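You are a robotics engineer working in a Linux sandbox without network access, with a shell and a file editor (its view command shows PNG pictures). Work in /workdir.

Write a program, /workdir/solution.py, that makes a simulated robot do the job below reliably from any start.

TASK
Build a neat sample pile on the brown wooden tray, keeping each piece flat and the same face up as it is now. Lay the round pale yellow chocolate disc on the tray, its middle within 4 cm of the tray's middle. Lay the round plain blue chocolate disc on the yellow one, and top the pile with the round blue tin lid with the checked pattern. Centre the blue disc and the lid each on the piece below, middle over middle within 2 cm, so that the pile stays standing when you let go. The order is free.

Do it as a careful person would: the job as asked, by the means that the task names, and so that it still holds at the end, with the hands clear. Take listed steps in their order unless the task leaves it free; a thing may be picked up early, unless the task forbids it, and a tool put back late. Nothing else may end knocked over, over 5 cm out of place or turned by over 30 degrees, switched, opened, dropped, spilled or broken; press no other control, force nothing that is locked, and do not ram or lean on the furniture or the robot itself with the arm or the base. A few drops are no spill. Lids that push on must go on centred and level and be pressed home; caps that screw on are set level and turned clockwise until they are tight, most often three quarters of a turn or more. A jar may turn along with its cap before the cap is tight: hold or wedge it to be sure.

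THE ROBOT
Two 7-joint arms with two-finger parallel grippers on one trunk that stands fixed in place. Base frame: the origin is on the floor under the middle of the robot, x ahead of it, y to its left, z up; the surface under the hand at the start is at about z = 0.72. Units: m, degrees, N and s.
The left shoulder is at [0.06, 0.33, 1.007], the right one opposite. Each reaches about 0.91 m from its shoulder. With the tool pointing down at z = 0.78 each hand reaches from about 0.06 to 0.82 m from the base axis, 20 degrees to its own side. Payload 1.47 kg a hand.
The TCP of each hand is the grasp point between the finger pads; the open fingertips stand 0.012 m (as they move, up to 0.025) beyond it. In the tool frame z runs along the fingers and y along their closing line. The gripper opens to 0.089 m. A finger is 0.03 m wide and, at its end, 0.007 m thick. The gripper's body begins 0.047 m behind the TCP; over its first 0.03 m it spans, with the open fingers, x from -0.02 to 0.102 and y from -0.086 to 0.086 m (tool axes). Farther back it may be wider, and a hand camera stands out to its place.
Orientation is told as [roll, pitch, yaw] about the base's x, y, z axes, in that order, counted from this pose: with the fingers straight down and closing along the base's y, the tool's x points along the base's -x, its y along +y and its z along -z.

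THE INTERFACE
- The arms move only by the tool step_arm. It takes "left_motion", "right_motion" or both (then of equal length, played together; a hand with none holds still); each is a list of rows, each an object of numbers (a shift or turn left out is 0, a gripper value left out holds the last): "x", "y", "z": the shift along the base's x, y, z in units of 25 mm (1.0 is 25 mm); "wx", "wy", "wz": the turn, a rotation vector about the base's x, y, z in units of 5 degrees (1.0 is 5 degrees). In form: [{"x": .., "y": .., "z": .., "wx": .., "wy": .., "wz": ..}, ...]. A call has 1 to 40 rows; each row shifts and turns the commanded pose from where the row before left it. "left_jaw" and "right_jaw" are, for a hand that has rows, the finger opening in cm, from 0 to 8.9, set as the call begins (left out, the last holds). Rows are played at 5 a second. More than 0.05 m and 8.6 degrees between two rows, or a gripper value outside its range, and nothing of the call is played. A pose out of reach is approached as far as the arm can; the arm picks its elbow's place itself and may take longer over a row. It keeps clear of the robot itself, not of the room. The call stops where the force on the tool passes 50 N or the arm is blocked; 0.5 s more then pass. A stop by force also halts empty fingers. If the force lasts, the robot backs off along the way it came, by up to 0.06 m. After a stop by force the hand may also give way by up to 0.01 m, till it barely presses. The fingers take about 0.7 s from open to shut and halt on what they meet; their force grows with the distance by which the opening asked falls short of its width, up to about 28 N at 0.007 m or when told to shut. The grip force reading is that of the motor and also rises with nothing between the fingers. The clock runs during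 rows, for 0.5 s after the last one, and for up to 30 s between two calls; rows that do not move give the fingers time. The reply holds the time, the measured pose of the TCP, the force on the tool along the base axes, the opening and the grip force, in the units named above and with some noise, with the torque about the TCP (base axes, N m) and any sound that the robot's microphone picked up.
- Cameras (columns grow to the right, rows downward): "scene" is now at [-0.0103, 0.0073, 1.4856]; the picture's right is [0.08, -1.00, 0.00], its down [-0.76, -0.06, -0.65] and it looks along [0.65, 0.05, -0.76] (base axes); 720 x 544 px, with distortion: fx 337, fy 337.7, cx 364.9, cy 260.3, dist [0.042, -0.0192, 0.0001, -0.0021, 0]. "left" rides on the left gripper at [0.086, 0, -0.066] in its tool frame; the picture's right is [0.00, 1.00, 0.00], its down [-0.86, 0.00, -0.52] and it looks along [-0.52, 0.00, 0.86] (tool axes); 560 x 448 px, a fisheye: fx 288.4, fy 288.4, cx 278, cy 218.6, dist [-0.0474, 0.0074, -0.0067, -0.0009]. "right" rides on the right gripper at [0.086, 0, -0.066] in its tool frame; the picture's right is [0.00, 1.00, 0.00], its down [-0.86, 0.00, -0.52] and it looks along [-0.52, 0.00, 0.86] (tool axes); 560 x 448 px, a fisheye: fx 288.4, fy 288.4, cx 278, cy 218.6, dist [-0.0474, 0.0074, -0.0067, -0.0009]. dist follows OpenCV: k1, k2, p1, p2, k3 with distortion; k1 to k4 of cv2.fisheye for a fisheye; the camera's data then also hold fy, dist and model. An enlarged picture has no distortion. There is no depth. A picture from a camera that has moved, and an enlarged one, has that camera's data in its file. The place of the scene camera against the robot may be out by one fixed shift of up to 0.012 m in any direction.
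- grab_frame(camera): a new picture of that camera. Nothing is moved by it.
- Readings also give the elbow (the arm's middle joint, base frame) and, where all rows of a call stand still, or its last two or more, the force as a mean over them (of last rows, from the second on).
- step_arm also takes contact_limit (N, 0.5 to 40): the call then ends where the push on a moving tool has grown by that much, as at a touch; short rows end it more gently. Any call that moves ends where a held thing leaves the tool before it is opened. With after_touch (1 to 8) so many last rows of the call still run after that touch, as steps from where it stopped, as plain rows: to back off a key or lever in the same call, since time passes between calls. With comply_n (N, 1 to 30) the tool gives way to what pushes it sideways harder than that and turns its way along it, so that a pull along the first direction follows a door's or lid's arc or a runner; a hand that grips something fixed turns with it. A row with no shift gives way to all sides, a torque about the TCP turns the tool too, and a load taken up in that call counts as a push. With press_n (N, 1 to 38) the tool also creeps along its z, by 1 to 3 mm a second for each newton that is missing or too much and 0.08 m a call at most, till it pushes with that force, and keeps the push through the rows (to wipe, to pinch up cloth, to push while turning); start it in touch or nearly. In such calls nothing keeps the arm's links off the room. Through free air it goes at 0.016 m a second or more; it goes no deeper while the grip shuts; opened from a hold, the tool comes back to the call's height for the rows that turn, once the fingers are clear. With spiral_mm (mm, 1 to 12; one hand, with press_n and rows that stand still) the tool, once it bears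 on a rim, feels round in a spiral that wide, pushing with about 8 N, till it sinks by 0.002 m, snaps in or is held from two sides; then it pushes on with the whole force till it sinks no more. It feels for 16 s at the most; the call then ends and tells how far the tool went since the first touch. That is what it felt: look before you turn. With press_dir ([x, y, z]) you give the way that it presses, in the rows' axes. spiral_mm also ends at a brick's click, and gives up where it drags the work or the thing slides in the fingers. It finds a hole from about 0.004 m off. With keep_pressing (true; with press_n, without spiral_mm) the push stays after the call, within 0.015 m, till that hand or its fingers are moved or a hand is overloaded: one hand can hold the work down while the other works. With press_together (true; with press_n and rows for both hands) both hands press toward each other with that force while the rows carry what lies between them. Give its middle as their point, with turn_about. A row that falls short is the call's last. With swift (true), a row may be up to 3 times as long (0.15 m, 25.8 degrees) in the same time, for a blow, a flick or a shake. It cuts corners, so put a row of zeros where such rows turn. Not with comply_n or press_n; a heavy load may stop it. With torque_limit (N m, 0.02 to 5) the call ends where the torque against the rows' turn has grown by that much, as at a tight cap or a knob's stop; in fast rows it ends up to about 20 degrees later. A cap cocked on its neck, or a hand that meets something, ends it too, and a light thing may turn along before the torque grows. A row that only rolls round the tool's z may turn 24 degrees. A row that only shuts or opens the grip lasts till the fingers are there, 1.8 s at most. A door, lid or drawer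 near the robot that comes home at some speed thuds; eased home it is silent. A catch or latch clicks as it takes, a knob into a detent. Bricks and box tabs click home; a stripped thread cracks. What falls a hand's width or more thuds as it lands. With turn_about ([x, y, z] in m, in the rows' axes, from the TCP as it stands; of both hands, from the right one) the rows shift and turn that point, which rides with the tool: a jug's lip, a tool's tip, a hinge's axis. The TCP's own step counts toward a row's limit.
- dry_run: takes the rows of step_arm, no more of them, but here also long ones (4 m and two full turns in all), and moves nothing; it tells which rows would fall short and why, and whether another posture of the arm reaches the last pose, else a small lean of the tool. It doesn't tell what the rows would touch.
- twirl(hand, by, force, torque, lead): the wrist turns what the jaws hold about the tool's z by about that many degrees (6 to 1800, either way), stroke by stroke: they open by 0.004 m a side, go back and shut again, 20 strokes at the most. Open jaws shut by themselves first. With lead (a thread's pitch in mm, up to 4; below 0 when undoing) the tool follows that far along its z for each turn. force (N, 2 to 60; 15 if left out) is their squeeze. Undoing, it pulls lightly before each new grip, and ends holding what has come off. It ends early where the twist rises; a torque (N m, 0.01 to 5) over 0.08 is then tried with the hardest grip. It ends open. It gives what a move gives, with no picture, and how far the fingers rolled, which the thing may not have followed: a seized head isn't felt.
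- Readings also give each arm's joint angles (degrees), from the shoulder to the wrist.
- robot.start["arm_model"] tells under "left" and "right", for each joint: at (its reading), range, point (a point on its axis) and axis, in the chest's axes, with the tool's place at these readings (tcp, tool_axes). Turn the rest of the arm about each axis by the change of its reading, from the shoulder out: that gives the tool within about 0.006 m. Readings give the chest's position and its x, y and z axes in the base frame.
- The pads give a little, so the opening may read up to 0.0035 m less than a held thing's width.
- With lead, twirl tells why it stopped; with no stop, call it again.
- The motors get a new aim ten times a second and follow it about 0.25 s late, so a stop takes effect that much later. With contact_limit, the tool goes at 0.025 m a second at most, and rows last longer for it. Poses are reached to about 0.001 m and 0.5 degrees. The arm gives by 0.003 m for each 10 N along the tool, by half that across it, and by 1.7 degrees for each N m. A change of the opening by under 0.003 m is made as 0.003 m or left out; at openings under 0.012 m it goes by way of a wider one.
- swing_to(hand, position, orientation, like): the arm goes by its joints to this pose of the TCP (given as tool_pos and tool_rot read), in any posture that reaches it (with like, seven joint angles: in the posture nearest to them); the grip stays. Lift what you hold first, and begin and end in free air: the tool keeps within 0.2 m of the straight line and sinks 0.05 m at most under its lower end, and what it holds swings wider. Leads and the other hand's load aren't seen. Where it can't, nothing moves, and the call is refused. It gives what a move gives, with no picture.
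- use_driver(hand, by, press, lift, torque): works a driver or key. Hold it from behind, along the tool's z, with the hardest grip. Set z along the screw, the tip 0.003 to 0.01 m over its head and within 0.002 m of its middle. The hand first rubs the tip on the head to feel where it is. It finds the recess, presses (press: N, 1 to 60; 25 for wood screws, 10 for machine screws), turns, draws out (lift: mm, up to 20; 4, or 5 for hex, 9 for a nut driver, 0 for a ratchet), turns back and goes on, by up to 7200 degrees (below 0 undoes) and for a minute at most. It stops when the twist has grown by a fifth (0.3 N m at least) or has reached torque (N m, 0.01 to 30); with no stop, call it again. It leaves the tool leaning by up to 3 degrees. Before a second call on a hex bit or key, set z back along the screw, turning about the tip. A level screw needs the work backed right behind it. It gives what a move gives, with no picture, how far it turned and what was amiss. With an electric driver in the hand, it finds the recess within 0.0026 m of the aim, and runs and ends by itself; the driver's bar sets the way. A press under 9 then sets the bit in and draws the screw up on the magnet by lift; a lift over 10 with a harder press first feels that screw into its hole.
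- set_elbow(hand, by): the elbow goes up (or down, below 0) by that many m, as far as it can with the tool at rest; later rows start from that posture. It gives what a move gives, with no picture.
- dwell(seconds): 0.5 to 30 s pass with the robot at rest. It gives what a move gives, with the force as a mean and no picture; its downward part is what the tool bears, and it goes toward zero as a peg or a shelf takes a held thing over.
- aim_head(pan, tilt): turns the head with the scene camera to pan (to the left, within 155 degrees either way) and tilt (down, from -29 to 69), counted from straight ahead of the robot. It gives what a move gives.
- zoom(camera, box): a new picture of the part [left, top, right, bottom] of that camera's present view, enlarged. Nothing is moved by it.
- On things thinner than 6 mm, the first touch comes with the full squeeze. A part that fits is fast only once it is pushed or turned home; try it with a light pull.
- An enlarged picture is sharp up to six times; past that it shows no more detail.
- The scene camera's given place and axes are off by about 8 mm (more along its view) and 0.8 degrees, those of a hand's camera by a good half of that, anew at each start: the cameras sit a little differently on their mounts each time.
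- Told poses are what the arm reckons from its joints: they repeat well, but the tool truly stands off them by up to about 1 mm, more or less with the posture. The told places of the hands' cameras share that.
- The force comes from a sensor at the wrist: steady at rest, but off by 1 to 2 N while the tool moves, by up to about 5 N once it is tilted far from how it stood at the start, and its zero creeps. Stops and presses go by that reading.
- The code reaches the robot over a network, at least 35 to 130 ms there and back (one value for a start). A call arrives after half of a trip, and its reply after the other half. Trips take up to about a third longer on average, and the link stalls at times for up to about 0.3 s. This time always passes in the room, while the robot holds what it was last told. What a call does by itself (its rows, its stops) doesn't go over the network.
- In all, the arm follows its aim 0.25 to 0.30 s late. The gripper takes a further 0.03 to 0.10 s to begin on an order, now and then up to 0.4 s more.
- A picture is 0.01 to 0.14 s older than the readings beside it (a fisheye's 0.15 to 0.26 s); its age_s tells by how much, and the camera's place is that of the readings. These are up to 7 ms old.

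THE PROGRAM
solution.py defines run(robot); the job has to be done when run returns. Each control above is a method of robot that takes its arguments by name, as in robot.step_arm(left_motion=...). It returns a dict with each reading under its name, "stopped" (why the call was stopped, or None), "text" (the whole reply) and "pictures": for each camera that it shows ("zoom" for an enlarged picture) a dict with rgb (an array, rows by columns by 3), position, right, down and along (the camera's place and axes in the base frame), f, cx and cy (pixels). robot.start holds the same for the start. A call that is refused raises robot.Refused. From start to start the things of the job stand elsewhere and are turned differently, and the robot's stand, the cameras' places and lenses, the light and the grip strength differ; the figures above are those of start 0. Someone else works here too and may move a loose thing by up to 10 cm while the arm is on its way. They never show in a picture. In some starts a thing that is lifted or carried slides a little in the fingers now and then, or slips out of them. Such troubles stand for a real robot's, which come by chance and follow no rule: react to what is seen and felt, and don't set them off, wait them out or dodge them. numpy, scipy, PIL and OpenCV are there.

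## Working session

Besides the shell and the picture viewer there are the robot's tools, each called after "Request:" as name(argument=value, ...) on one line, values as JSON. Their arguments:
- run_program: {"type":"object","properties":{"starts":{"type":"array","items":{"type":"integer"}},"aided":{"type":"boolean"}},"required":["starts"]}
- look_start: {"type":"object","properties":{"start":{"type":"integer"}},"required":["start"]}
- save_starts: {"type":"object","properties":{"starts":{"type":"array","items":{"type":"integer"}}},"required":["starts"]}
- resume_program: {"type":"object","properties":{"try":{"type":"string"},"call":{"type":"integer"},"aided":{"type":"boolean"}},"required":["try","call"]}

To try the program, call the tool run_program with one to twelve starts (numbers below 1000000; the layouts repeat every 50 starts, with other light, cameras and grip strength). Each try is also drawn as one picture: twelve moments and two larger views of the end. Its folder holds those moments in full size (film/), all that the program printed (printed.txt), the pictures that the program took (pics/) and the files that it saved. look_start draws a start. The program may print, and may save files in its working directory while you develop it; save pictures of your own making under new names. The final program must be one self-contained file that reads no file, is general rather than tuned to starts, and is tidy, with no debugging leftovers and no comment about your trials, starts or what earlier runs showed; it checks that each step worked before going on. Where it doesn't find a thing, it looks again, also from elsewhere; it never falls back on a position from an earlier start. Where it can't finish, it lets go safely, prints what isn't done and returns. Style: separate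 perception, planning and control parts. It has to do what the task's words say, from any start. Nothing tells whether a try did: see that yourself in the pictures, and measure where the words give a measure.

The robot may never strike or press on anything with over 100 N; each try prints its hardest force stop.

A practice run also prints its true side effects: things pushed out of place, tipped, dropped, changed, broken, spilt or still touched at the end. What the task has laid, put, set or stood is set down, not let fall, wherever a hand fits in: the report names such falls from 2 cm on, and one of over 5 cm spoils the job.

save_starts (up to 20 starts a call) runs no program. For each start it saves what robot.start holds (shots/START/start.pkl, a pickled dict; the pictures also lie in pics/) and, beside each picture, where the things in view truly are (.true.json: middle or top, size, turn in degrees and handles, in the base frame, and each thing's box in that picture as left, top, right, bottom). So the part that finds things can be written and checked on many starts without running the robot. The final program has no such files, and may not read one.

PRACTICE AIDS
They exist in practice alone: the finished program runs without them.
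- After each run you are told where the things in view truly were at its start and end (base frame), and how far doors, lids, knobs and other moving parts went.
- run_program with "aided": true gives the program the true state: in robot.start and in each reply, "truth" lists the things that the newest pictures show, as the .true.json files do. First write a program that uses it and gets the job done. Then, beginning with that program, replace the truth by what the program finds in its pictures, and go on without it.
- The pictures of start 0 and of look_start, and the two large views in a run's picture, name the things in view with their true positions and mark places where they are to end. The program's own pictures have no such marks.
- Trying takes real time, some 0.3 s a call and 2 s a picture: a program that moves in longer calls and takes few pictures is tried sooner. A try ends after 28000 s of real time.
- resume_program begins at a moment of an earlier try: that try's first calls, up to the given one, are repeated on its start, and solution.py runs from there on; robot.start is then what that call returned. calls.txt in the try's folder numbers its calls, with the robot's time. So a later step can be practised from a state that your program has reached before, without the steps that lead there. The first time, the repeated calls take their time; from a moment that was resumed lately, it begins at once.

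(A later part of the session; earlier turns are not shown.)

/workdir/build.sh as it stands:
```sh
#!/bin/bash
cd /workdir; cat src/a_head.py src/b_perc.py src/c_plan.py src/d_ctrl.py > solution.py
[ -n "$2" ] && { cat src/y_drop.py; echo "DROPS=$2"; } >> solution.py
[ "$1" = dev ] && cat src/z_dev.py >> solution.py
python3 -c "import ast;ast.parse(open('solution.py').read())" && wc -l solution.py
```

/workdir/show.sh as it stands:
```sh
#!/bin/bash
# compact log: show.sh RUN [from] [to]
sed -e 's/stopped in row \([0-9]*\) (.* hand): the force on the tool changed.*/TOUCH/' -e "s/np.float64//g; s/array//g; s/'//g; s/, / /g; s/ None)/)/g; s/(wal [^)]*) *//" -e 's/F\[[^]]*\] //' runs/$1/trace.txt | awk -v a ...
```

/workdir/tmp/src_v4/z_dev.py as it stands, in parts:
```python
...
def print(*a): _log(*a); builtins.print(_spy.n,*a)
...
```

Request:
run_program(starts=[30,31,32,33,34,35,36,37,38,39,40,41])

```text
start 30: the program ran to its end; ended at 230 s after 98 calls; force stops 0; side effects: none; picture: runs/017_start30/film.png
truly, at the start (base frame, m): chocolate disc middle [0.386, -0.229, 0.725], turned 157.0 degrees; walnut tray top [0.756, -0.033, 0.729], turned -27.0 degrees; chocolate disc middle [0.46, 0.138, 0.725], turned 78.0 degrees; tin lid middle [0.456, -0.099, 0.725], turned 91.0 degrees; wooden pen holder middle [0.737, -0.421, 0.77], turned 65.0 degrees; coin dish middle [0.568, -0.452, 0.728], turned 86.0 degrees; flask cap middle [0.677, -0.6, 0.919], turned 91.0 degrees; tea flask middle [0.677, -0.6, 0.822], turned 91.0 degrees; walnut tray middle [0.756, -0.033, 0.728], turned -27.0 degrees
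truly, at the end (base frame, m): chocolate disc middle [0.754, -0.033, 0.734], turned -171.0 degrees; walnut tray top [0.756, -0.033, 0.729], turned -27.0 degrees; tin lid middle [0.756, -0.032, 0.748], turned 84.0 degrees; pot lid middle [0.595, -0.746, 0.938], turned 63.0 degrees; steel water pot middle [0.607, -0.723, 0.822], turned 63.0 degrees; flask cap middle [0.677, -0.6, 0.919], turned 91.0 degrees; white serving dish middle [0.458, -0.925, 0.731], turned 95.0 degrees; tea flask middle [0.677, -0.6, 0.822], turned 91.0 degrees
truly, parts that move: milk chocolate stock box lid turns from 0 (shut) to 150 (open) degrees: -0 at the start, -0 to -0 on the way, -0 at the end; matcha chocolate stock box lid turns from 0 (shut) to 150 (open) degrees: -0 at the start, -0 to -0 on the way, -0 at the end; nut chocolate stock box lid turns from 0 (shut) to 150 (open) degrees: -0 at the start, -0 to -0 on the way, -0 at the end; fruit chocolate stock box lid turns from 0 (shut) to 150 (open) degrees: -0 at the start, -0 to -0 on the way, -0 at the end; dated stock box lid turns from 0 (shut) to 150 (open) degrees: -0 at the start, -0 to -0 on the way, -0 at the end
the pile stands on the tray

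start 31: the program ran to its end; ended at 276 s after 107 calls; force stops 0; side effects: none; picture: runs/017_start31/film.png
truly, at the start (base frame, m): chocolate disc middle [0.432, -0.295, 0.725], turned -13.0 degrees; walnut tray top [0.832, -0.038, 0.729], turned -91.0 degrees; chocolate disc middle [0.691, 0.161, 0.725], turned 165.0 degrees; tin lid middle [0.444, 0.053, 0.725], turned 95.0 degrees; flask cap middle [0.698, -0.432, 0.919], turned 95.0 degrees; tea flask middle [0.698, -0.432, 0.822], turned 95.0 degrees; coin dish middle [0.58, -0.291, 0.728], turned 90.0 degrees; wooden pen holder middle [0.746, -0.249, 0.77], turned 69.0 degrees; pot lid middle [0.626, -0.583, 0.938], turned 67.0 degrees; steel water pot middle [0.636, -0.559, 0.822], turned 67.0 degrees; walnut tray middle [0.832, -0.038, 0.728], turned -91.0 degrees
truly, at the end (base frame, m): chocolate disc middle [0.817, -0.043, 0.734], turned 20.0 degrees; walnut tray top [0.832, -0.038, 0.729], turned -91.0 degrees; chocolate disc middle [0.816, -0.043, 0.745], turned 148.0 degrees; tin lid middle [0.817, -0.044, 0.748], turned 71.0 degrees; pot lid middle [0.626, -0.583, 0.938], turned 67.0 degrees; steel water pot middle [0.636, -0.559, 0.822], turned 67.0 degrees; white serving dish middle [0.557, -0.866, 0.731], turned 99.0 degrees
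truly, parts that move: milk chocolate stock box lid turns from 0 (shut) to 150 (open) degrees: -0 at the start, -0 to -0 on the way, -0 at the end; matcha chocolate stock box lid turns from 0 (shut) to 150 (open) degrees: -0 at the start, -0 to -0 on the way, -0 at the end; nut chocolate stock box lid turns from 0 (shut) to 150 (open) degrees: -0 at the start, -0 to -0 on the way, -0 at the end; dated stock box lid turns from 0 (shut) to 150 (open) degrees: -0 at the start, -0 to -0 on the way, -0 at the end; fruit chocolate stock box lid turns from 0 (shut) to 150 (open) degrees: -0 at the start, -0 to -0 on the way, -0 at the end
the pile stands on the tray

start 32: the program ran to its end; ended at 342 s after 138 calls; force stops 0; side effects: none; picture: runs/017_start32/film.png
truly, at the start (base frame, m): chocolate disc middle [0.571, -0.232, 0.725], turned 153.0 degrees; walnut tray top [0.857, -0.095, 0.729], turned 141.0 degrees; chocolate disc middle [0.644, 0.119, 0.725], turned -129.0 degrees; tin lid middle [0.53, -0.106, 0.725], turned 85.0 degrees; coin dish middle [0.604, -0.469, 0.728], turned 80.0 degrees; wooden pen holder middle [0.774, -0.457, 0.77], turned 59.0 degrees
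truly, at the end (base frame, m): chocolate disc middle [0.839, -0.099, 0.734], turned 166.0 degrees; walnut tray top [0.857, -0.095, 0.729], turned 141.0 degrees; chocolate disc middle [0.838, -0.099, 0.745], turned -151.0 degrees; tin lid middle [0.839, -0.1, 0.748], turned 86.0 degrees; pot lid middle [0.598, -0.764, 0.938], turned 57.0 degrees; steel water pot middle [0.612, -0.742, 0.822], turned 57.0 degrees; flask cap middle [0.695, -0.628, 0.919], turned 85.0 degrees
truly, parts that move: milk chocolate stock box lid turns from 0 (shut) to 150 (open) degrees: -0 at the start, -0 to -0 on the way, -0 at the end; matcha chocolate stock box lid turns from 0 (shut) to 150 (open) degrees: -0 at the start, -0 to -0 on the way, -0 at the end; nut chocolate stock box lid turns from 0 (shut) to 150 (open) degrees: -0 at the start, -0 to -0 on the way, -0 at the end; fruit chocolate stock box lid turns from 0 (shut) to 150 (open) degrees: -0 at the start, -0 to -0 on the way, -0 at the end; dated stock box lid turns from 0 (shut) to 150 (open) degrees: -0 at the start, -0 to -0 on the way, -0 at the end
setback: the right hand fell short of its aim
setback: the right hand fell short of its aim
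setback: the right hand fell short of its aim
setback: the right hand fell short of its aim
the pile stands on the tray

start 33: the program ran to its end; ended at 221 s after 104 calls; force stops 0; side effects: none; picture: runs/017_start33/film.png
truly, at the start (base frame, m): chocolate disc middle [0.614, -0.033, 0.725], turned -160.0 degrees; walnut tray top [0.82, 0.157, 0.729], turned 173.0 degrees; chocolate disc middle [0.66, 0.4, 0.725], turned -126.0 degrees; tin lid middle [0.457, 0.136, 0.725], turned 95.0 degrees; coin dish middle [0.591, -0.209, 0.728], turned 90.0 degrees; flask cap middle [0.707, -0.351, 0.919], turned 95.0 degrees; wooden pen holder middle [0.757, -0.168, 0.77], turned 69.0 degrees; tea flask middle [0.707, -0.351, 0.822], turned 95.0 degrees; pot lid middle [0.634, -0.501, 0.938], turned 67.0 degrees
truly, at the end (base frame, m): chocolate disc middle [0.819, 0.158, 0.734], turned -141.0 degrees; walnut tray top [0.82, 0.157, 0.729], turned 173.0 degrees; tin lid middle [0.818, 0.156, 0.748], turned 108.0 degrees; pot lid middle [0.634, -0.501, 0.938], turned 67.0 degrees; white serving dish middle [0.522, -0.843, 0.731], turned 99.0 degrees
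truly, parts that move: milk chocolate stock box lid turns from 0 (shut) to 150 (open) degrees: -0 at the start, -0 to -0 on the way, -0 at the end; matcha chocolate stock box lid turns from 0 (shut) to 150 (open) degrees: -0 at the start, -0 to -0 on the way, -0 at the end; nut chocolate stock box lid turns from 0 (shut) to 150 (open) degrees: -0 at the start, -0 to -0 on the way, -0 at the end; dated stock box lid turns from 0 (shut) to 150 (open) degrees: -0 at the start, -0 to -0 on the way, -0 at the end
the pile stands on the tray

start 34: the program ran to its end; ended at 233 s after 99 calls; force stops 0; side effects: none; picture: runs/017_start34/film.png
truly, at the start (base frame, m): chocolate disc middle [0.545, 0.067, 0.725], turned 155.0 degrees; walnut tray top [0.77, -0.03, 0.729], turned 91.0 degrees; chocolate disc middle [0.75, 0.131, 0.725], turned -115.0 degrees; tin lid middle [0.43, 0.048, 0.725], turned 94.0 degrees; wooden pen holder middle [0.728, -0.258, 0.77], turned 68.0 degrees; coin dish middle [0.562, -0.298, 0.728], turned 89.0 degrees; flask cap middle [0.678, -0.441, 0.919], turned 94.0 degrees; tea flask middle [0.678, -0.441, 0.822], turned 94.0 degrees; walnut tray middle [0.77, -0.03, 0.728], turned 91.0 degrees; pot lid middle [0.604, -0.591, 0.938], turned 66.0 degrees; steel water pot middle [0.615, -0.567, 0.822], turned 66.0 degrees
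truly, at the end (base frame, m): chocolate disc middle [0.769, -0.029, 0.734], turned 140.0 degrees; walnut tray top [0.77, -0.03, 0.729], turned 91.0 degrees; chocolate disc middle [0.769, -0.029, 0.745], turned -126.0 degrees; tin lid middle [0.77, -0.028, 0.748], turned 71.0 degrees; pot lid middle [0.604, -0.591, 0.938], turned 66.0 degrees; steel water pot middle [0.615, -0.567, 0.822], turned 66.0 degrees; white serving dish middle [0.523, -0.873, 0.731], turned 98.0 degrees
truly, parts that move: milk chocolate stock box lid turns from 0 (shut) to 150 (open) degrees: -0 at the start, -0 to -0 on the way, -0 at the end; matcha chocolate stock box lid turns from 0 (shut) to 150 (open) degrees: -0 at the start, -0 to -0 on the way, -0 at the end; nut chocolate stock box lid turns from 0 (shut) to 150 (open) degrees: -0 at the start, -0 to -0 on the way, -0 at the end; dated stock box lid turns from 0 (shut) to 150 (open) degrees: -0 at the start, -0 to -0 on the way, -0 at the end; fruit chocolate stock box lid turns from 0 (shut) to 150 (open) degrees: -0 at the start, -0 to -0 on the way, -0 at the end
the pile stands on the tray

start 35: the program ran to its end; ended at 212 s after 99 calls; force stops 0; side effects: none; picture: runs/017_start35/film.png
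truly, at the start (base frame, m): chocolate disc middle [0.433, 0.117, 0.725], turned -131.0 degrees; walnut tray top [0.665, 0.168, 0.729], turned -75.0 degrees; chocolate disc middle [0.618, 0.531, 0.725], turned -61.0 degrees; tin lid middle [0.427, 0.272, 0.725], turned 97.0 degrees; coin dish middle [0.572, -0.069, 0.728], turned 92.0 degrees; wooden pen holder middle [0.737, -0.022, 0.77], turned 71.0 degrees; walnut tray middle [0.665, 0.168, 0.728], turned -75.0 degrees; flask cap middle [0.694, -0.207, 0.919], turned 97.0 degrees; tea flask middle [0.694, -0.207, 0.822], turned 97.0 degrees; pot lid middle [0.626, -0.359, 0.938], turned 69.0 degrees; steel water pot middle [0.635, -0.335, 0.822], turned 69.0 degrees
truly, at the end (base frame, m): chocolate disc middle [0.667, 0.169, 0.734], turned -116.0 degrees; walnut tray top [0.665, 0.168, 0.729], turned -75.0 degrees; tin lid middle [0.669, 0.168, 0.748], turned 91.0 degrees; white serving dish middle [0.538, -0.822, 0.731], turned 101.0 degrees
the pile stands on the tray

start 36: the program ran to its end; ended at 203 s after 90 calls; force stops 0; side effects: none; picture: runs/017_start36/film.png
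truly, at the start (base frame, m): chocolate disc middle [0.418, -0.36, 0.725], turned 16.0 degrees; walnut tray top [0.7, -0.193, 0.729], turned -175.0 degrees; chocolate disc middle [0.636, 0.198, 0.725], turned 127.0 degrees; tin lid middle [0.503, -0.088, 0.725], turned 89.0 degrees; coin dish middle [0.604, -0.445, 0.728], turned 84.0 degrees; walnut tray middle [0.7, -0.193, 0.728], turned -175.0 degrees; flask cap middle [0.707, -0.597, 0.919], turned 89.0 degrees; wooden pen holder middle [0.773, -0.42, 0.77], turned 63.0 degrees; tea flask middle [0.707, -0.597, 0.822], turned 89.0 degrees
truly, at the end (base frame, m): chocolate disc middle [0.699, -0.192, 0.734], turned 38.0 degrees; walnut tray top [0.7, -0.193, 0.729], turned -175.0 degrees; chocolate disc middle [0.701, -0.191, 0.745], turned 96.0 degrees; tin lid middle [0.702, -0.192, 0.748], turned 73.0 degrees; pot lid middle [0.62, -0.74, 0.938], turned 61.0 degrees; steel water pot middle [0.632, -0.717, 0.822], turned 61.0 degrees; flask cap middle [0.707, -0.597, 0.919], turned 89.0 degrees; white serving dish middle [0.477, -0.937, 0.731], turned 93.0 degrees
truly, parts that move: matcha chocolate stock box lid turns from 0 (shut) to 150 (open) degrees: -0 at the start, -0 to -0 on the way, -0 at the end; milk chocolate stock box lid turns from 0 (shut) to 150 (open) degrees: -0 at the start, -0 to -0 on the way, -0 at the end; nut chocolate stock box lid turns from 0 (shut) to 150 (open) degrees: -0 at the start, -0 to -0 on the way, -0 at the end
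the pile stands on the tray

start 37: the program ran to its end; ended at 203 s after 90 calls; force stops 0; side effects: none; picture: runs/017_start37/film.png
truly, at the start (base frame, m): chocolate disc middle [0.501, -0.142, 0.725], turned 55.0 degrees; walnut tray top [0.771, 0.037, 0.729], turned 46.0 degrees; chocolate disc middle [0.672, 0.254, 0.725], turned -114.0 degrees; tin lid middle [0.419, -0.026, 0.725], turned 93.0 degrees; coin dish middle [0.542, -0.375, 0.728], turned 88.0 degrees; wooden pen holder middle [0.71, -0.339, 0.77], turned 67.0 degrees; flask cap middle [0.655, -0.52, 0.919], turned 93.0 degrees; tea flask middle [0.655, -0.52, 0.822], turned 93.0 degrees; walnut tray middle [0.771, 0.037, 0.728], turned 46.0 degrees; pot lid middle [0.578, -0.668, 0.938], turned 65.0 degrees; steel water pot middle [0.589, -0.644, 0.822], turned 65.0 degrees
truly, at the end (base frame, m): chocolate disc middle [0.773, 0.036, 0.734], turned 79.0 degrees; walnut tray top [0.771, 0.037, 0.729], turned 46.0 degrees; tin lid middle [0.775, 0.038, 0.748], turned 115.0 degrees; pot lid middle [0.578, -0.668, 0.938], turned 65.0 degrees; steel water pot middle [0.589, -0.644, 0.822], turned 65.0 degrees; flask cap middle [0.655, -0.52, 0.919], turned 93.0 degrees
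truly, parts that move: matcha chocolate stock box lid turns from 0 (shut) to 150 (open) degrees: -0 at the start, -0 to -0 on the way, -0 at the end; nut chocolate stock box lid turns from 0 (shut) to 150 (open) degrees: -0 at the start, -0 to -0 on the way, -0 at the end; milk chocolate stock box lid turns from 0 (shut) to 150 (open) degrees: -0 at the start, -0 to -0 on the way, -0 at the end
the pile stands on the tray

start 38: the program ran to its end; ended at 213 s after 99 calls; force stops 0; side effects: none; picture: runs/017_start38/film.png
truly, at the start (base frame, m): chocolate disc middle [0.646, -0.066, 0.725], turned -145.0 degrees; walnut tray top [0.835, 0.175, 0.729], turned -139.0 degrees; chocolate disc middle [0.448, 0.296, 0.725], turned 55.0 degrees; tin lid middle [0.51, 0.136, 0.725], turned 88.0 degrees; coin dish middle [0.602, -0.223, 0.728], turned 83.0 degrees; wooden pen holder middle [0.772, -0.202, 0.77], turned 62.0 degrees; flask cap middle [0.701, -0.378, 0.919], turned 88.0 degrees; tea flask middle [0.701, -0.378, 0.822], turned 88.0 degrees
truly, at the end (base frame, m): chocolate disc middle [0.835, 0.175, 0.734], turned -123.0 degrees; walnut tray top [0.835, 0.175, 0.729], turned -139.0 degrees; tin lid middle [0.834, 0.176, 0.748], turned 100.0 degrees; pot lid middle [0.611, -0.518, 0.938], turned 60.0 degrees; steel water pot middle [0.624, -0.495, 0.822], turned 60.0 degrees; white serving dish middle [0.454, -0.944, 0.731], turned 92.0 degrees
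the pile stands on the tray

start 39: the program ran to its end; ended at 237 s after 98 calls; force stops 0; side effects: none; picture: runs/017_start39/film.png
truly, at the start (base frame, m): chocolate disc middle [0.569, -0.257, 0.725], turned 91.0 degrees; walnut tray top [0.774, 0.02, 0.729], turned -88.0 degrees; chocolate disc middle [0.386, 0.215, 0.725], turned 34.0 degrees; tin lid middle [0.384, -0.043, 0.725], turned 83.0 degrees; coin dish middle [0.449, -0.407, 0.728], turned 78.0 degrees; wooden pen holder middle [0.62, -0.399, 0.77], turned 57.0 degrees; walnut tray middle [0.774, 0.02, 0.728], turned -88.0 degrees; flask cap middle [0.536, -0.569, 0.919], turned 83.0 degrees; tea flask middle [0.536, -0.569, 0.822], turned 83.0 degrees
truly, at the end (base frame, m): chocolate disc middle [0.775, 0.02, 0.734], turned 116.0 degrees; walnut tray top [0.774, 0.02, 0.729], turned -88.0 degrees; tin lid middle [0.775, 0.02, 0.748], turned 111.0 degrees; pot lid middle [0.435, -0.702, 0.938], turned 55.0 degrees; steel water pot middle [0.45, -0.681, 0.822], turned 55.0 degrees; flask cap middle [0.536, -0.569, 0.919], turned 83.0 degrees; tea flask middle [0.536, -0.569, 0.822], turned 83.0 degrees
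truly, parts that move: till paper cover turns from 0 (shut) to 105 (open) degrees: -0 at the start, -0 to -0 on the way, -0 at the end
the pile stands on the tray

start 40: the program ran to its end; ended at 236 s after 99 calls; force stops 0; side effects: none; picture: runs/017_start40/film.png
truly, at the start (base frame, m): chocolate disc middle [0.498, -0.137, 0.725], turned -144.0 degrees; walnut tray top [0.804, 0.061, 0.729], turned 139.0 degrees; chocolate disc middle [0.692, 0.313, 0.725], turned -165.0 degrees; tin lid middle [0.472, 0.043, 0.725], turned 96.0 degrees; coin dish middle [0.614, -0.298, 0.728], turned 91.0 degrees; wooden pen holder middle [0.779, -0.253, 0.77], turned 70.0 degrees; flask cap middle [0.735, -0.437, 0.919], turned 96.0 degrees; walnut tray middle [0.804, 0.061, 0.728], turned 139.0 degrees; tea flask middle [0.735, -0.437, 0.822], turned 96.0 degrees
truly, at the end (base frame, m): chocolate disc middle [0.804, 0.063, 0.734], turned -117.0 degrees; walnut tray top [0.804, 0.061, 0.729], turned 139.0 degrees; tin lid middle [0.804, 0.062, 0.748], turned 112.0 degrees; pot lid middle [0.666, -0.589, 0.938], turned 68.0 degrees; steel water pot middle [0.676, -0.565, 0.822], turned 68.0 degrees
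truly, parts that move: milk chocolate stock box lid turns from 0 (shut) to 150 (open) degrees: -0 at the start, -0 to -0 on the way, -0 at the end; matcha chocolate stock box lid turns from 0 (shut) to 150 (open) degrees: -0 at the start, -0 to -0 on the way, -0 at the end; nut chocolate stock box lid turns from 0 (shut) to 150 (open) degrees: -0 at the start, -0 to -0 on the way, -0 at the end; fruit chocolate stock box lid turns from 0 (shut) to 150 (open) degrees: -0 at the start, -0 to -0 on the way, -0 at the end
the pile stands on the tray

start 41: the program ran to its end; ended at 212 s after 94 calls; force stops 0; side effects: none; picture: runs/017_start41/film.png
truly, at the start (base frame, m): chocolate disc middle [0.497, -0.217, 0.725], turned 154.0 degrees; walnut tray top [0.846, 0.008, 0.729], turned -9.0 degrees; chocolate disc middle [0.539, 0.209, 0.725], turned -155.0 degrees; tin lid middle [0.545, -0.024, 0.725], turned 92.0 degrees; coin dish middle [0.665, -0.374, 0.728], turned 87.0 degrees; wooden pen holder middle [0.833, -0.34, 0.77], turned 66.0 degrees; flask cap middle [0.777, -0.52, 0.919], turned 92.0 degrees; tea flask middle [0.777, -0.52, 0.822], turned 92.0 degrees; pot lid middle [0.698, -0.668, 0.938], turned 64.0 degrees; steel water pot middle [0.709, -0.644, 0.822], turned 64.0 degrees; walnut tray middle [0.846, 0.008, 0.728], turned -9.0 degrees
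truly, at the end (base frame, m): chocolate disc middle [0.828, 0.016, 0.734], turned 178.0 degrees; walnut tray top [0.846, 0.008, 0.729], turned -9.0 degrees; tin lid middle [0.827, 0.017, 0.748], turned 109.0 degrees; pot lid middle [0.698, -0.668, 0.938], turned 64.0 degrees
truly, parts that move: milk chocolate stock box lid turns from 0 (shut) to 150 (open) degrees: -0 at the start, -0 to -0 on the way, -0 at the end; matcha chocolate stock box lid turns from 0 (shut) to 150 (open) degrees: -0 at the start, -0 to -0 on the way, -0 at the end; nut chocolate stock box lid turns from 0 (shut) to 150 (open) degrees: -0 at the start, -0 to -0 on the way, -0 at the end; fruit chocolate stock box lid turns from 0 (shut) to 150 (open) degrees: -0 at the start, -0 to -0 on the way, -0 at the end
the pile stands on the tray
```

```bash
cd /workdir && ls runs/017_start32 && cut -c1-200 runs/017_start32/calls.txt | sed -n 1,140p
```

```text
calls.txt
film
film.png
pics
printed.txt
solution.py
1 1.9 s step_arm
2 5.7 s swing_to
3 8.0 s step_arm
4 11.7 s swing_to
5 13.1 s aim_head
6 13.2 s grab_frame
7 20.6 s step_arm
8 23.8 s step_arm
9 23.9 s grab_frame
10 27.7 s step_arm
11 31.4 s step_arm
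12 31.5 s grab_frame
13 35.9 s step_arm
14 39.1 s step_arm
15 39.3 s grab_frame
16 41.5 s step_arm
17 41.6 s grab_frame
18 44.2 s step_arm
19 44.5 s grab_frame
20 46.6 s step_arm
21 46.8 s grab_frame
22 50.1 s step_arm
23 51.8 s step_arm
24 56.0 s step_arm
25 58.1 s step_arm
26 58.3 s grab_frame
27 60.4 s step_arm
28 63.2 s step_arm
29 67.4 s step_arm
30 69.3 s step_arm
31 73.2 s step_arm
32 74.9 s step_arm
33 82.3 s step_arm
34 83.6 s step_arm
35 85.7 s step_arm
36 88.2 s step_arm
37 90.0 s step_arm
38 93.7 s step_arm
39 99.8 s step_arm
40 101.0 s aim_head
41 101.1 s grab_frame
42 107.9 s step_arm
43 110.2 s step_arm
44 116.7 s step_arm
45 117.8 s aim_head
46 117.9 s grab_frame
47 124.7 s step_arm
48 127.3 s step_arm
49 133.8 s step_arm
50 134.9 s aim_head
51 135.1 s grab_frame
52 141.9 s step_arm
53 144.1 s step_arm
54 150.4 s step_arm
55 154.5 s swing_to
56 155.7 s aim_head
57 155.8 s grab_frame
58 162.6 s step_arm
59 166.3 s step_arm
60 166.4 s grab_frame
61 171.4 s step_arm
62 174.4 s step_arm
63 174.6 s grab_frame
64 176.7 s step_arm
65 176.9 s grab_frame
66 180.2 s step_arm
67 181.6 s step_arm
68 185.9 s step_arm
69 188.0 s step_arm
70 188.1 s grab_frame
71 190.2 s step_arm
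72 193.0 s step_arm
73 197.5 s step_arm
74 197.7 s grab_frame
75 200.6 s step_arm
76 200.8 s grab_frame
77 202.7 s step_arm
78 209.3 s step_arm
79 210.8 s step_arm
80 212.5 s step_arm
81 215.0 s step_arm
82 216.9 s step_arm
83 219.2 s step_arm
84 219.3 s grab_frame
85 221.8 s step_arm
86 222.0 s grab_frame
87 227.4 s step_arm
88 230.9 s step_arm
89 231.0 s grab_frame
90 233.2 s step_arm
91 233.3 s grab_frame
92 236.6 s step_arm
93 238.3 s step_arm
94 242.9 s step_arm
95 245.0 s step_arm
96 245.1 s grab_frame
97 247.2 s step_arm
98 250.1 s step_arm
99 255.8 s step_arm
100 255.9 s grab_frame
101 259.0 s step_arm
102 259.1 s grab_frame
103 261.1 s step_arm
104 266.5 s step_arm
105 267.8 s step_arm
106 269.5 s step_arm
107 272.0 s step_arm
108 273.9 s step_arm
109 276.1 s step_arm
110 276.3 s grab_frame
111 279.0 s step_arm
112 279.2 s grab_frame
113 284.3 s step_arm
114 287.4 s step_arm
115 287.5 s grab_frame
116 289.6 s step_arm
117 289.8 s grab_frame
118 292.6 s step_arm
119 296.8 s step_arm
120 300.7 s step_arm
121 300.9 s grab_frame
122 302.7 s step_arm
123 305.6 s step_arm
124 310.7 s step_arm
125 310.8 s grab_frame
126 314.0 s step_arm
127 314.1 s grab_frame
128 316.0 s step_arm
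129 321.3 s step_arm
130 322.5 s step_arm
131 324.0 s step_arm
132 326.5 s step_arm
133 328.4 s step_arm
134 330.7 s step_arm
135 330.8 s grab_frame
136 333.2 s step_arm
137 333.4 s grab_frame
138 341.6 s step_arm
```

View /workdir/runs/017_start32/film.png

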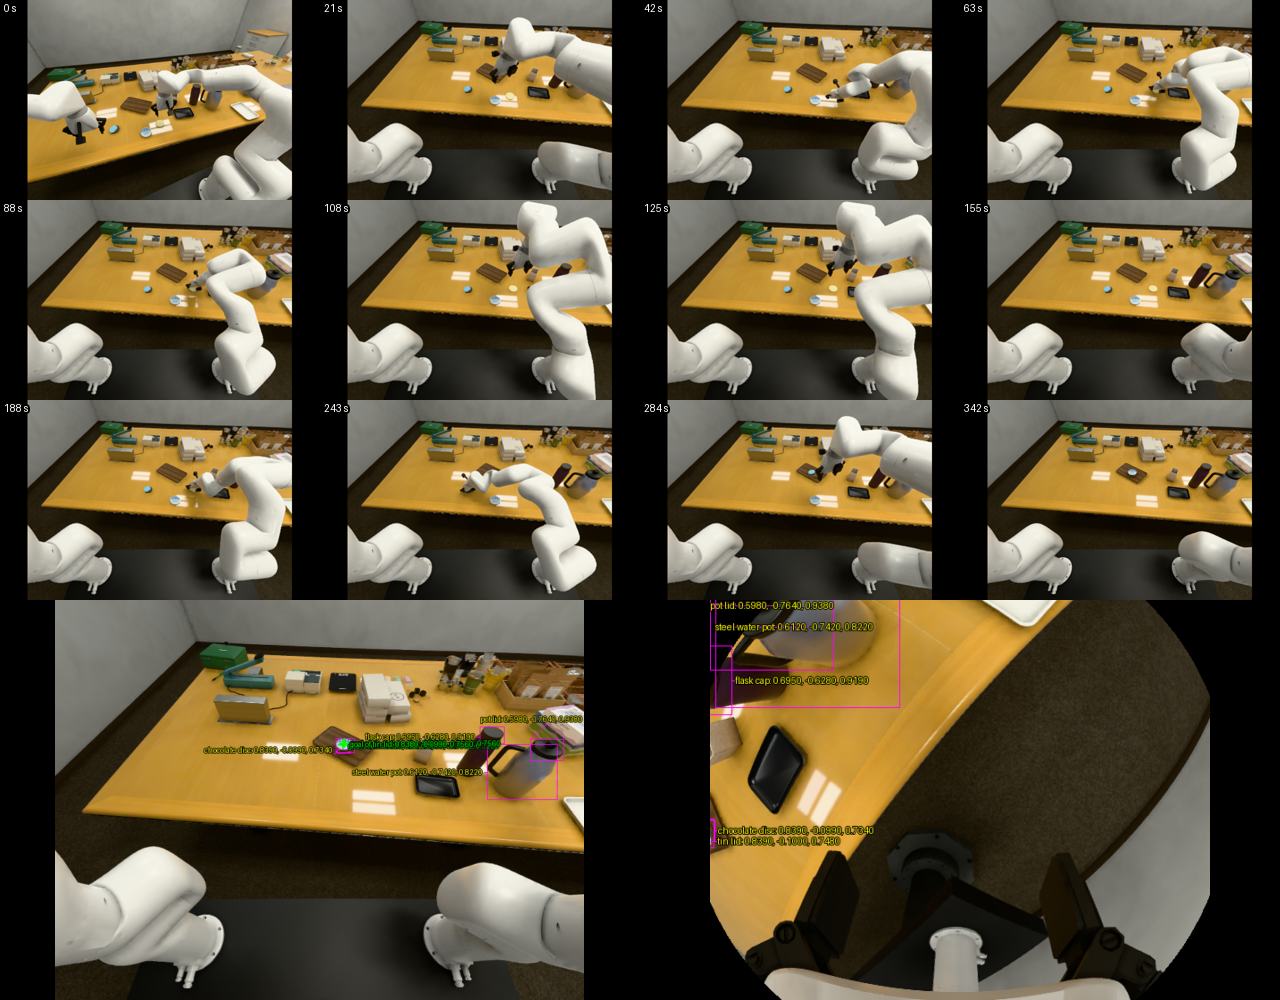

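```bash
cd /workdir && cp solution.py tmp/solution_v4_clean.py && ./build.sh dev
```

```text
1356 solution.py
```

Request:
run_program(starts=[32], aided=true)

```text
start 32: the program ran to its end; ended at 225 s after 101 calls; force stops 0; side effects: none; picture: runs/018_start32/film.png
truly, at the start (base frame, m): chocolate disc middle [0.571, -0.232, 0.725], turned 153.0 degrees; walnut tray top [0.857, -0.095, 0.729], turned 141.0 degrees; chocolate disc middle [0.644, 0.119, 0.725], turned -129.0 degrees; tin lid middle [0.53, -0.106, 0.725], turned 85.0 degrees; coin dish middle [0.604, -0.469, 0.728], turned 80.0 degrees; wooden pen holder middle [0.774, -0.457, 0.77], turned 59.0 degrees
truly, at the end (base frame, m): chocolate disc middle [0.84, -0.1, 0.734], turned 158.0 degrees; walnut tray top [0.857, -0.095, 0.729], turned 141.0 degrees; chocolate disc middle [0.839, -0.101, 0.745], turned -157.0 degrees; tin lid middle [0.838, -0.101, 0.748], turned 86.0 degrees; pot lid middle [0.598, -0.764, 0.938], turned 57.0 degrees; steel water pot middle [0.612, -0.742, 0.822], turned 57.0 degrees; flask cap middle [0.695, -0.628, 0.919], turned 85.0 degrees
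truly, parts that move: milk chocolate stock box lid turns from 0 (shut) to 150 (open) degrees: -0 at the start, -0 to -0 on the way, -0 at the end; matcha chocolate stock box lid turns from 0 (shut) to 150 (open) degrees: -0 at the start, -0 to -0 on the way, -0 at the end; nut chocolate stock box lid turns from 0 (shut) to 150 (open) degrees: -0 at the start, -0 to -0 on the way, -0 at the end; fruit chocolate stock box lid turns from 0 (shut) to 150 (open) degrees: -0 at the start, -0 to -0 on the way, -0 at the end; dated stock box lid turns from 0 (shut) to 150 (open) degrees: -0 at the start, -0 to -0 on the way, -0 at the end
101 the pile stands on the tray
```

```bash
cd /workdir && ./show.sh 018_start32 12 36 150; cat > solution.py <<'E'
def run(robot):
    print('\n'.join(l for l in robot.start['text'].split('\n') if not l.startswith(('left_','chest','head')))[:1500])
E
```

```text
12 PIC right (cho [0.571 -0.232 0.725] 0) (cho [0.644 0.119 0.725] 0) (tin [0.53 -0.106 0.725] 0)
    find_tray [ 0.856 -0.094] 51.0 d0.003
    plan_move yellow disc right lean 30 turn 0 -> [ 0.8387 -0.0991] L1
13 t35.8 r [look_at travel] [0.5032 -0.2469 1.0499] [-0.3 10.1 -169.3] op 0.0888 0.1 j[-31 -17 36 120 12 64 -10] 
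14 t39.0 r [look_at travel] [0.527 -0.241 0.8198] [-0.1 29.8 -169.4] op 0.0888 0.0 j[11 9 -11 144 -60 -8 52] 
15 PIC right (cho [0.571 -0.232 0.725] 0) (cho [0.644 0.119 0.725] 0) (tin [0.53 -0.106 0.725] 0)
    find_top yellow disc [ 0.5698 -0.2314  0.7272]
    plan_move yellow disc right lean 30 turn 0 -> [ 0.8387 -0.0991] L1
16 t41.3 r [look_at travel] [0.5241 -0.2408 0.7847] [0.0 29.8 -169.4] op 0.0888 0.0 j[44 22 -45 144 -59 -21 57] 
17 PIC right (cho [0.571 -0.232 0.725] 0) (cho [0.644 0.119 0.725] 0) (tin [0.53 -0.106 0.725] 0)
    find_top yellow disc [ 0.5701 -0.2321  0.7276]
18 t44.8 r [take straddle] [0.5717 -0.2322 0.7552] [0.1 30.3 -168.9] op 0.0888 0.1 j[35 33 -36 132 -59 -23 60] 
19 t46.5 r [take straddle set_jaw] [0.5717 -0.2322 0.7552] [0.1 30.3 -168.9] op 0.0828 0.0 j[35 33 -36 132 -59 -23 60] 
20 t50.7 r [take straddle feel_down] [0.5718 -0.2313 0.7396] [0.0 29.8 -168.9] op 0.0828 0.0 j[35 36 -36 132 -56 -25 59] TOUCH
21 t52.8 r [take straddle] [0.5718 -0.2314 0.7435] [0.0 29.8 -168.9] op 0.0828 0.0 j[35 35 -36 132 -57 -24 59] 
22 PIC right (cho [0.571 -0.232 0.725] 0) (cho [0.644 0.119 0.725] 0) (tin [0.53 -0.106 0.725] 0)
    find_top yellow disc [ 0.5706 -0.2321  0.7287]
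23 t54.7 r [take grip set_jaw] [0.5713 -0.2316 0.7442] [0.0 30.1 -168.9] op 0.072 24.8 j[36 35 -37 132 -56 -25 59] 
24 t57.6 r [take] [0.5716 -0.2322 0.7761] [0.0 30.1 -168.9] op 0.072 24.4 j[28 26 -30 132 -66 -17 63] 
25 t61.7 r [line_up carry] [0.7578 -0.1229 0.776] [0.0 30.3 -163.6] op 0.072 24.6 j[-4 53 24 86 -50 18 33] 
26 PIC right (cho [0.758 -0.123 0.758] 0) (cho [0.644 0.119 0.725] 0) (tin [0.53 -0.106 0.725] 0)
    find_top yellow disc [ 0.7575 -0.123   0.76  ]
    find_tray [ 0.856 -0.094] 50.0 d0.006
27 t64.8 r [deliver carry] [0.8388 -0.0988 0.7776] [-0.1 29.7 -163.7] op 0.072 24.6 j[2 72 29 50 -41 34 17] 
28 PIC right (cho [0.839 -0.1 0.76] 1) (cho [0.644 0.119 0.725] 0) (tin [0.53 -0.106 0.725] 0)
    find_top yellow disc [ 0.8383 -0.0992  0.7625]
    find_tray [ 0.854 -0.096] 51.0 d0.003
29 t66.8 r [lower] [0.8399 -0.0989 0.7777] [-0.1 29.7 -163.7] op 0.072 24.9 j[2 72 29 50 -41 34 17] 
30 t73.3 r [deliver lower feel_down] [0.8402 -0.099 0.7524] [-0.1 29.8 -163.7] op 0.072 23.7 j[3 75 28 48 -41 32 17] TOUCH
31 t74.6 r [deliver lower check_load] [0.8402 -0.099 0.7524] [-0.1 29.7 -163.7] op 0.072 24.4 j[3 75 28 48 -41 32 17] 
32 t76.7 r [leave release set_jaw] [0.8398 -0.0988 0.7524] [-0.1 29.7 -163.7] op 0.0888 0.1 j[3 75 28 48 -41 32 17] 
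33 t79.2 r [leave] [0.8395 -0.0989 0.7643] [-0.1 29.8 -163.7] op 0.0888 0.0 j[2 74 28 49 -41 33 17] 
34 t81.0 r [leave] [0.8395 -0.099 0.7838] [-0.1 29.7 -163.7] op 0.0888 0.1 j[2 71 29 50 -40 34 17] 
35 t83.3 r [look_at travel] [0.7931 -0.113 0.8287] [0.0 30.0 -163.3] op 0.0888 0.0 j[-4 54 28 75 -42 28 23] 
36 PIC right (cho [0.84 -0.1 0.734] 0) (cho [0.644 0.119 0.725] 0) (tin [0.53 -0.106 0.725] 0)
    find_top yellow disc [ 0.839  -0.0996  0.7378]
```

Request:
resume_program(try="017_start32", call=28)

```text
start 32: the program ran to its end; ended at 63 s after 0 calls; force stops 0; side effects: tin disc is still touched; picture: runs/019_start32/film.png
truly, at the start (base frame, m): chocolate disc middle [0.571, -0.232, 0.725], turned 153.0 degrees; walnut tray top [0.857, -0.095, 0.729], turned 141.0 degrees; chocolate disc middle [0.644, 0.119, 0.725], turned -129.0 degrees; tin lid middle [0.53, -0.106, 0.725], turned 85.0 degrees; coin dish middle [0.604, -0.469, 0.728], turned 80.0 degrees; wooden pen holder middle [0.774, -0.457, 0.77], turned 59.0 degrees
truly, at the end (base frame, m): chocolate disc middle [0.612, -0.281, 0.757], turned 155.0 degrees; walnut tray top [0.857, -0.095, 0.729], turned 141.0 degrees; chocolate disc middle [0.644, 0.119, 0.725], turned -129.0 degrees; tin lid middle [0.53, -0.106, 0.725], turned 85.0 degrees; coin dish middle [0.604, -0.469, 0.728], turned 80.0 degrees; wooden pen holder middle [0.774, -0.457, 0.77], turned 59.0 degrees; walnut tray middle [0.857, -0.095, 0.728], turned 141.0 degrees; tea flask middle [0.695, -0.628, 0.822], turned 85.0 degrees
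truly, parts that move: milk chocolate stock box lid turns from 0 (shut) to 150 (open) degrees: -0 at the start, -0 to -0 on the way, -0 at the end; matcha chocolate stock box lid turns from 0 (shut) to 150 (open) degrees: -0 at the start, -0 to -0 on the way, -0 at the end; nut chocolate stock box lid turns from 0 (shut) to 150 (open) degrees: -0 at the start, -0 to -0 on the way, -0 at the end
t: 63.2
right_tool_pos: [0.6112, -0.2811, 0.7757]
right_tool_rot: [-0.1, 29.8, -175.0]
right_contact_force: [0.1, -0.2, -0.3]
right_torque: [0.03, 0.02, 0.01]
right_opening: 0.0716
right_finger_force: 23.5
right_joint angles: [22.3, 33.8, -30.9, 115.7, -99.2, -19.1, 100.4]
right_elbow: [0.256, -0.2789, 1.225]
right joints allow a turn about the tool's z of: [80.0, -350.0]
```

Request:
resume_program(try="017_start32", call=29)

```text
start 32: the program ran to its end; ended at 67 s after 0 calls; force stops 0; side effects: tin disc is still touched; picture: runs/020_start32/film.png
truly, at the start (base frame, m): chocolate disc middle [0.571, -0.232, 0.725], turned 153.0 degrees; walnut tray top [0.857, -0.095, 0.729], turned 141.0 degrees; chocolate disc middle [0.644, 0.119, 0.725], turned -129.0 degrees; tin lid middle [0.53, -0.106, 0.725], turned 85.0 degrees; coin dish middle [0.604, -0.469, 0.728], turned 80.0 degrees; wooden pen holder middle [0.774, -0.457, 0.77], turned 59.0 degrees
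truly, at the end (base frame, m): chocolate disc middle [0.741, -0.131, 0.758], turned 166.0 degrees; walnut tray top [0.857, -0.095, 0.729], turned 141.0 degrees; chocolate disc middle [0.644, 0.119, 0.725], turned -129.0 degrees; tin lid middle [0.53, -0.106, 0.725], turned 85.0 degrees; walnut tray middle [0.857, -0.095, 0.728], turned 141.0 degrees; wooden pen holder middle [0.774, -0.457, 0.77], turned 59.0 degrees; coin dish middle [0.604, -0.469, 0.728], turned 80.0 degrees; matcha chocolate stock box middle [1.158, -0.268, 0.792], turned 92.0 degrees; milk chocolate stock box middle [1.154, -0.271, 0.841], turned 91.0 degrees; matcha chocolate stock box lid middle [1.158, -0.271, 0.817], turned to -0.0 degrees (shut 0.0, open 150.0); nut chocolate stock box middle [1.163, -0.264, 0.743], turned 94.0 degrees; milk chocolate stock box lid middle [1.154, -0.275, 0.866], turned to -0.0 degrees (shut 0.0, open 150.0)
truly, parts that move: matcha chocolate stock box lid turns from 0 (shut) to 150 (open) degrees: -0 at the start, -0 to -0 on the way, -0 at the end; nut chocolate stock box lid turns from 0 (shut) to 150 (open) degrees: -0 at the start, -0 to -0 on the way, -0 at the end; milk chocolate stock box lid turns from 0 (shut) to 150 (open) degrees: -0 at the start, -0 to -0 on the way, -0 at the end
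t: 67.4
right_tool_pos: [0.7409, -0.1324, 0.7764]
right_tool_rot: [0.2, 30.2, -163.6]
right_contact_force: [0.2, -0.2, -0.2]
right_torque: [0.02, 0.03, 0.01]
right_opening: 0.0716
right_finger_force: 23.5
right_joint angles: [26.3, 82.3, -64.4, 29.6, -106.3, -55.8, 159.9]
right_elbow: [0.344, -0.2419, 1.024]
right hand out of reach, approached as far as the arm can: row 16 (row 16: the arm is stretched; short by 0.006 m and 0.0 degrees)
right joints allow a turn about the tool's z of: [20.0, -340.0]
```

Request:
resume_program(try="017_start32", call=42)

```text
start 32: the program ran to its end; ended at 108 s after 0 calls; force stops 0; side effects: none; picture: runs/021_start32/film.png
truly, at the start (base frame, m): chocolate disc middle [0.571, -0.232, 0.725], turned 153.0 degrees; walnut tray top [0.857, -0.095, 0.729], turned 141.0 degrees; chocolate disc middle [0.644, 0.119, 0.725], turned -129.0 degrees; tin lid middle [0.53, -0.106, 0.725], turned 85.0 degrees; coin dish middle [0.604, -0.469, 0.728], turned 80.0 degrees; wooden pen holder middle [0.774, -0.457, 0.77], turned 59.0 degrees
truly, at the end (base frame, m): chocolate disc middle [0.653, -0.27, 0.725], turned 156.0 degrees; walnut tray top [0.857, -0.095, 0.729], turned 141.0 degrees; chocolate disc middle [0.644, 0.119, 0.725], turned -129.0 degrees; tin lid middle [0.53, -0.106, 0.725], turned 85.0 degrees; coin dish middle [0.604, -0.469, 0.728], turned 80.0 degrees
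truly, parts that move: matcha chocolate stock box lid turns from 0 (shut) to 150 (open) degrees: -0 at the start, -0 to -0 on the way, -0 at the end; nut chocolate stock box lid turns from 0 (shut) to 150 (open) degrees: -0 at the start, -0 to -0 on the way, -0 at the end; milk chocolate stock box lid turns from 0 (shut) to 150 (open) degrees: -0 at the start, -0 to -0 on the way, -0 at the end
t: 107.8
right_tool_pos: [0.4924, -0.2026, 1.05]
right_tool_rot: [-0.1, 9.9, -163.7]
right_contact_force: [0.0, -0.1, 0.2]
right_torque: [0.02, -0.01, 0.0]
right_opening: 0.0884
right_finger_force: 0.1
right_joint angles: [64.8, 34.9, -80.5, 83.9, -140.5, -81.1, 149.3]
right_elbow: [0.181, -0.1939, 1.242]
right joints allow a turn about the tool's z of: [40.0, -350.0]
```

Request:
resume_program(try="017_start32", call=43)

```text
start 32: the program ran to its end; ended at 110 s after 0 calls; force stops 0; side effects: none; picture: runs/022_start32/film.png
truly, at the start (base frame, m): chocolate disc middle [0.571, -0.232, 0.725], turned 153.0 degrees; walnut tray top [0.857, -0.095, 0.729], turned 141.0 degrees; chocolate disc middle [0.644, 0.119, 0.725], turned -129.0 degrees; tin lid middle [0.53, -0.106, 0.725], turned 85.0 degrees; coin dish middle [0.604, -0.469, 0.728], turned 80.0 degrees; wooden pen holder middle [0.774, -0.457, 0.77], turned 59.0 degrees
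truly, at the end (base frame, m): chocolate disc middle [0.653, -0.27, 0.725], turned 156.0 degrees; walnut tray top [0.857, -0.095, 0.729], turned 141.0 degrees; chocolate disc middle [0.644, 0.119, 0.725], turned -129.0 degrees; tin lid middle [0.53, -0.106, 0.725], turned 85.0 degrees; walnut tray middle [0.857, -0.095, 0.728], turned 141.0 degrees; wooden pen holder middle [0.774, -0.457, 0.77], turned 59.0 degrees; coin dish middle [0.604, -0.469, 0.728], turned 80.0 degrees
t: 110.2
right_tool_pos: [0.663, -0.1522, 0.9685]
right_tool_rot: [0.1, 20.7, -163.7]
right_contact_force: [0.1, -0.3, 0.3]
right_torque: [0.04, 0.02, 0.01]
right_opening: 0.0884
right_finger_force: 0.1
right_joint angles: [27.2, 65.7, -70.7, 27.3, -112.7, -83.2, 164.8]
right_elbow: [0.327, -0.2489, 1.112]
right hand out of reach, approached as far as the arm can: row 7 (row 7: the arm is stretched; short by 0.023 m and 1.0 degrees)
right joints allow a turn about the tool's z of: [10.0, -340.0]
```

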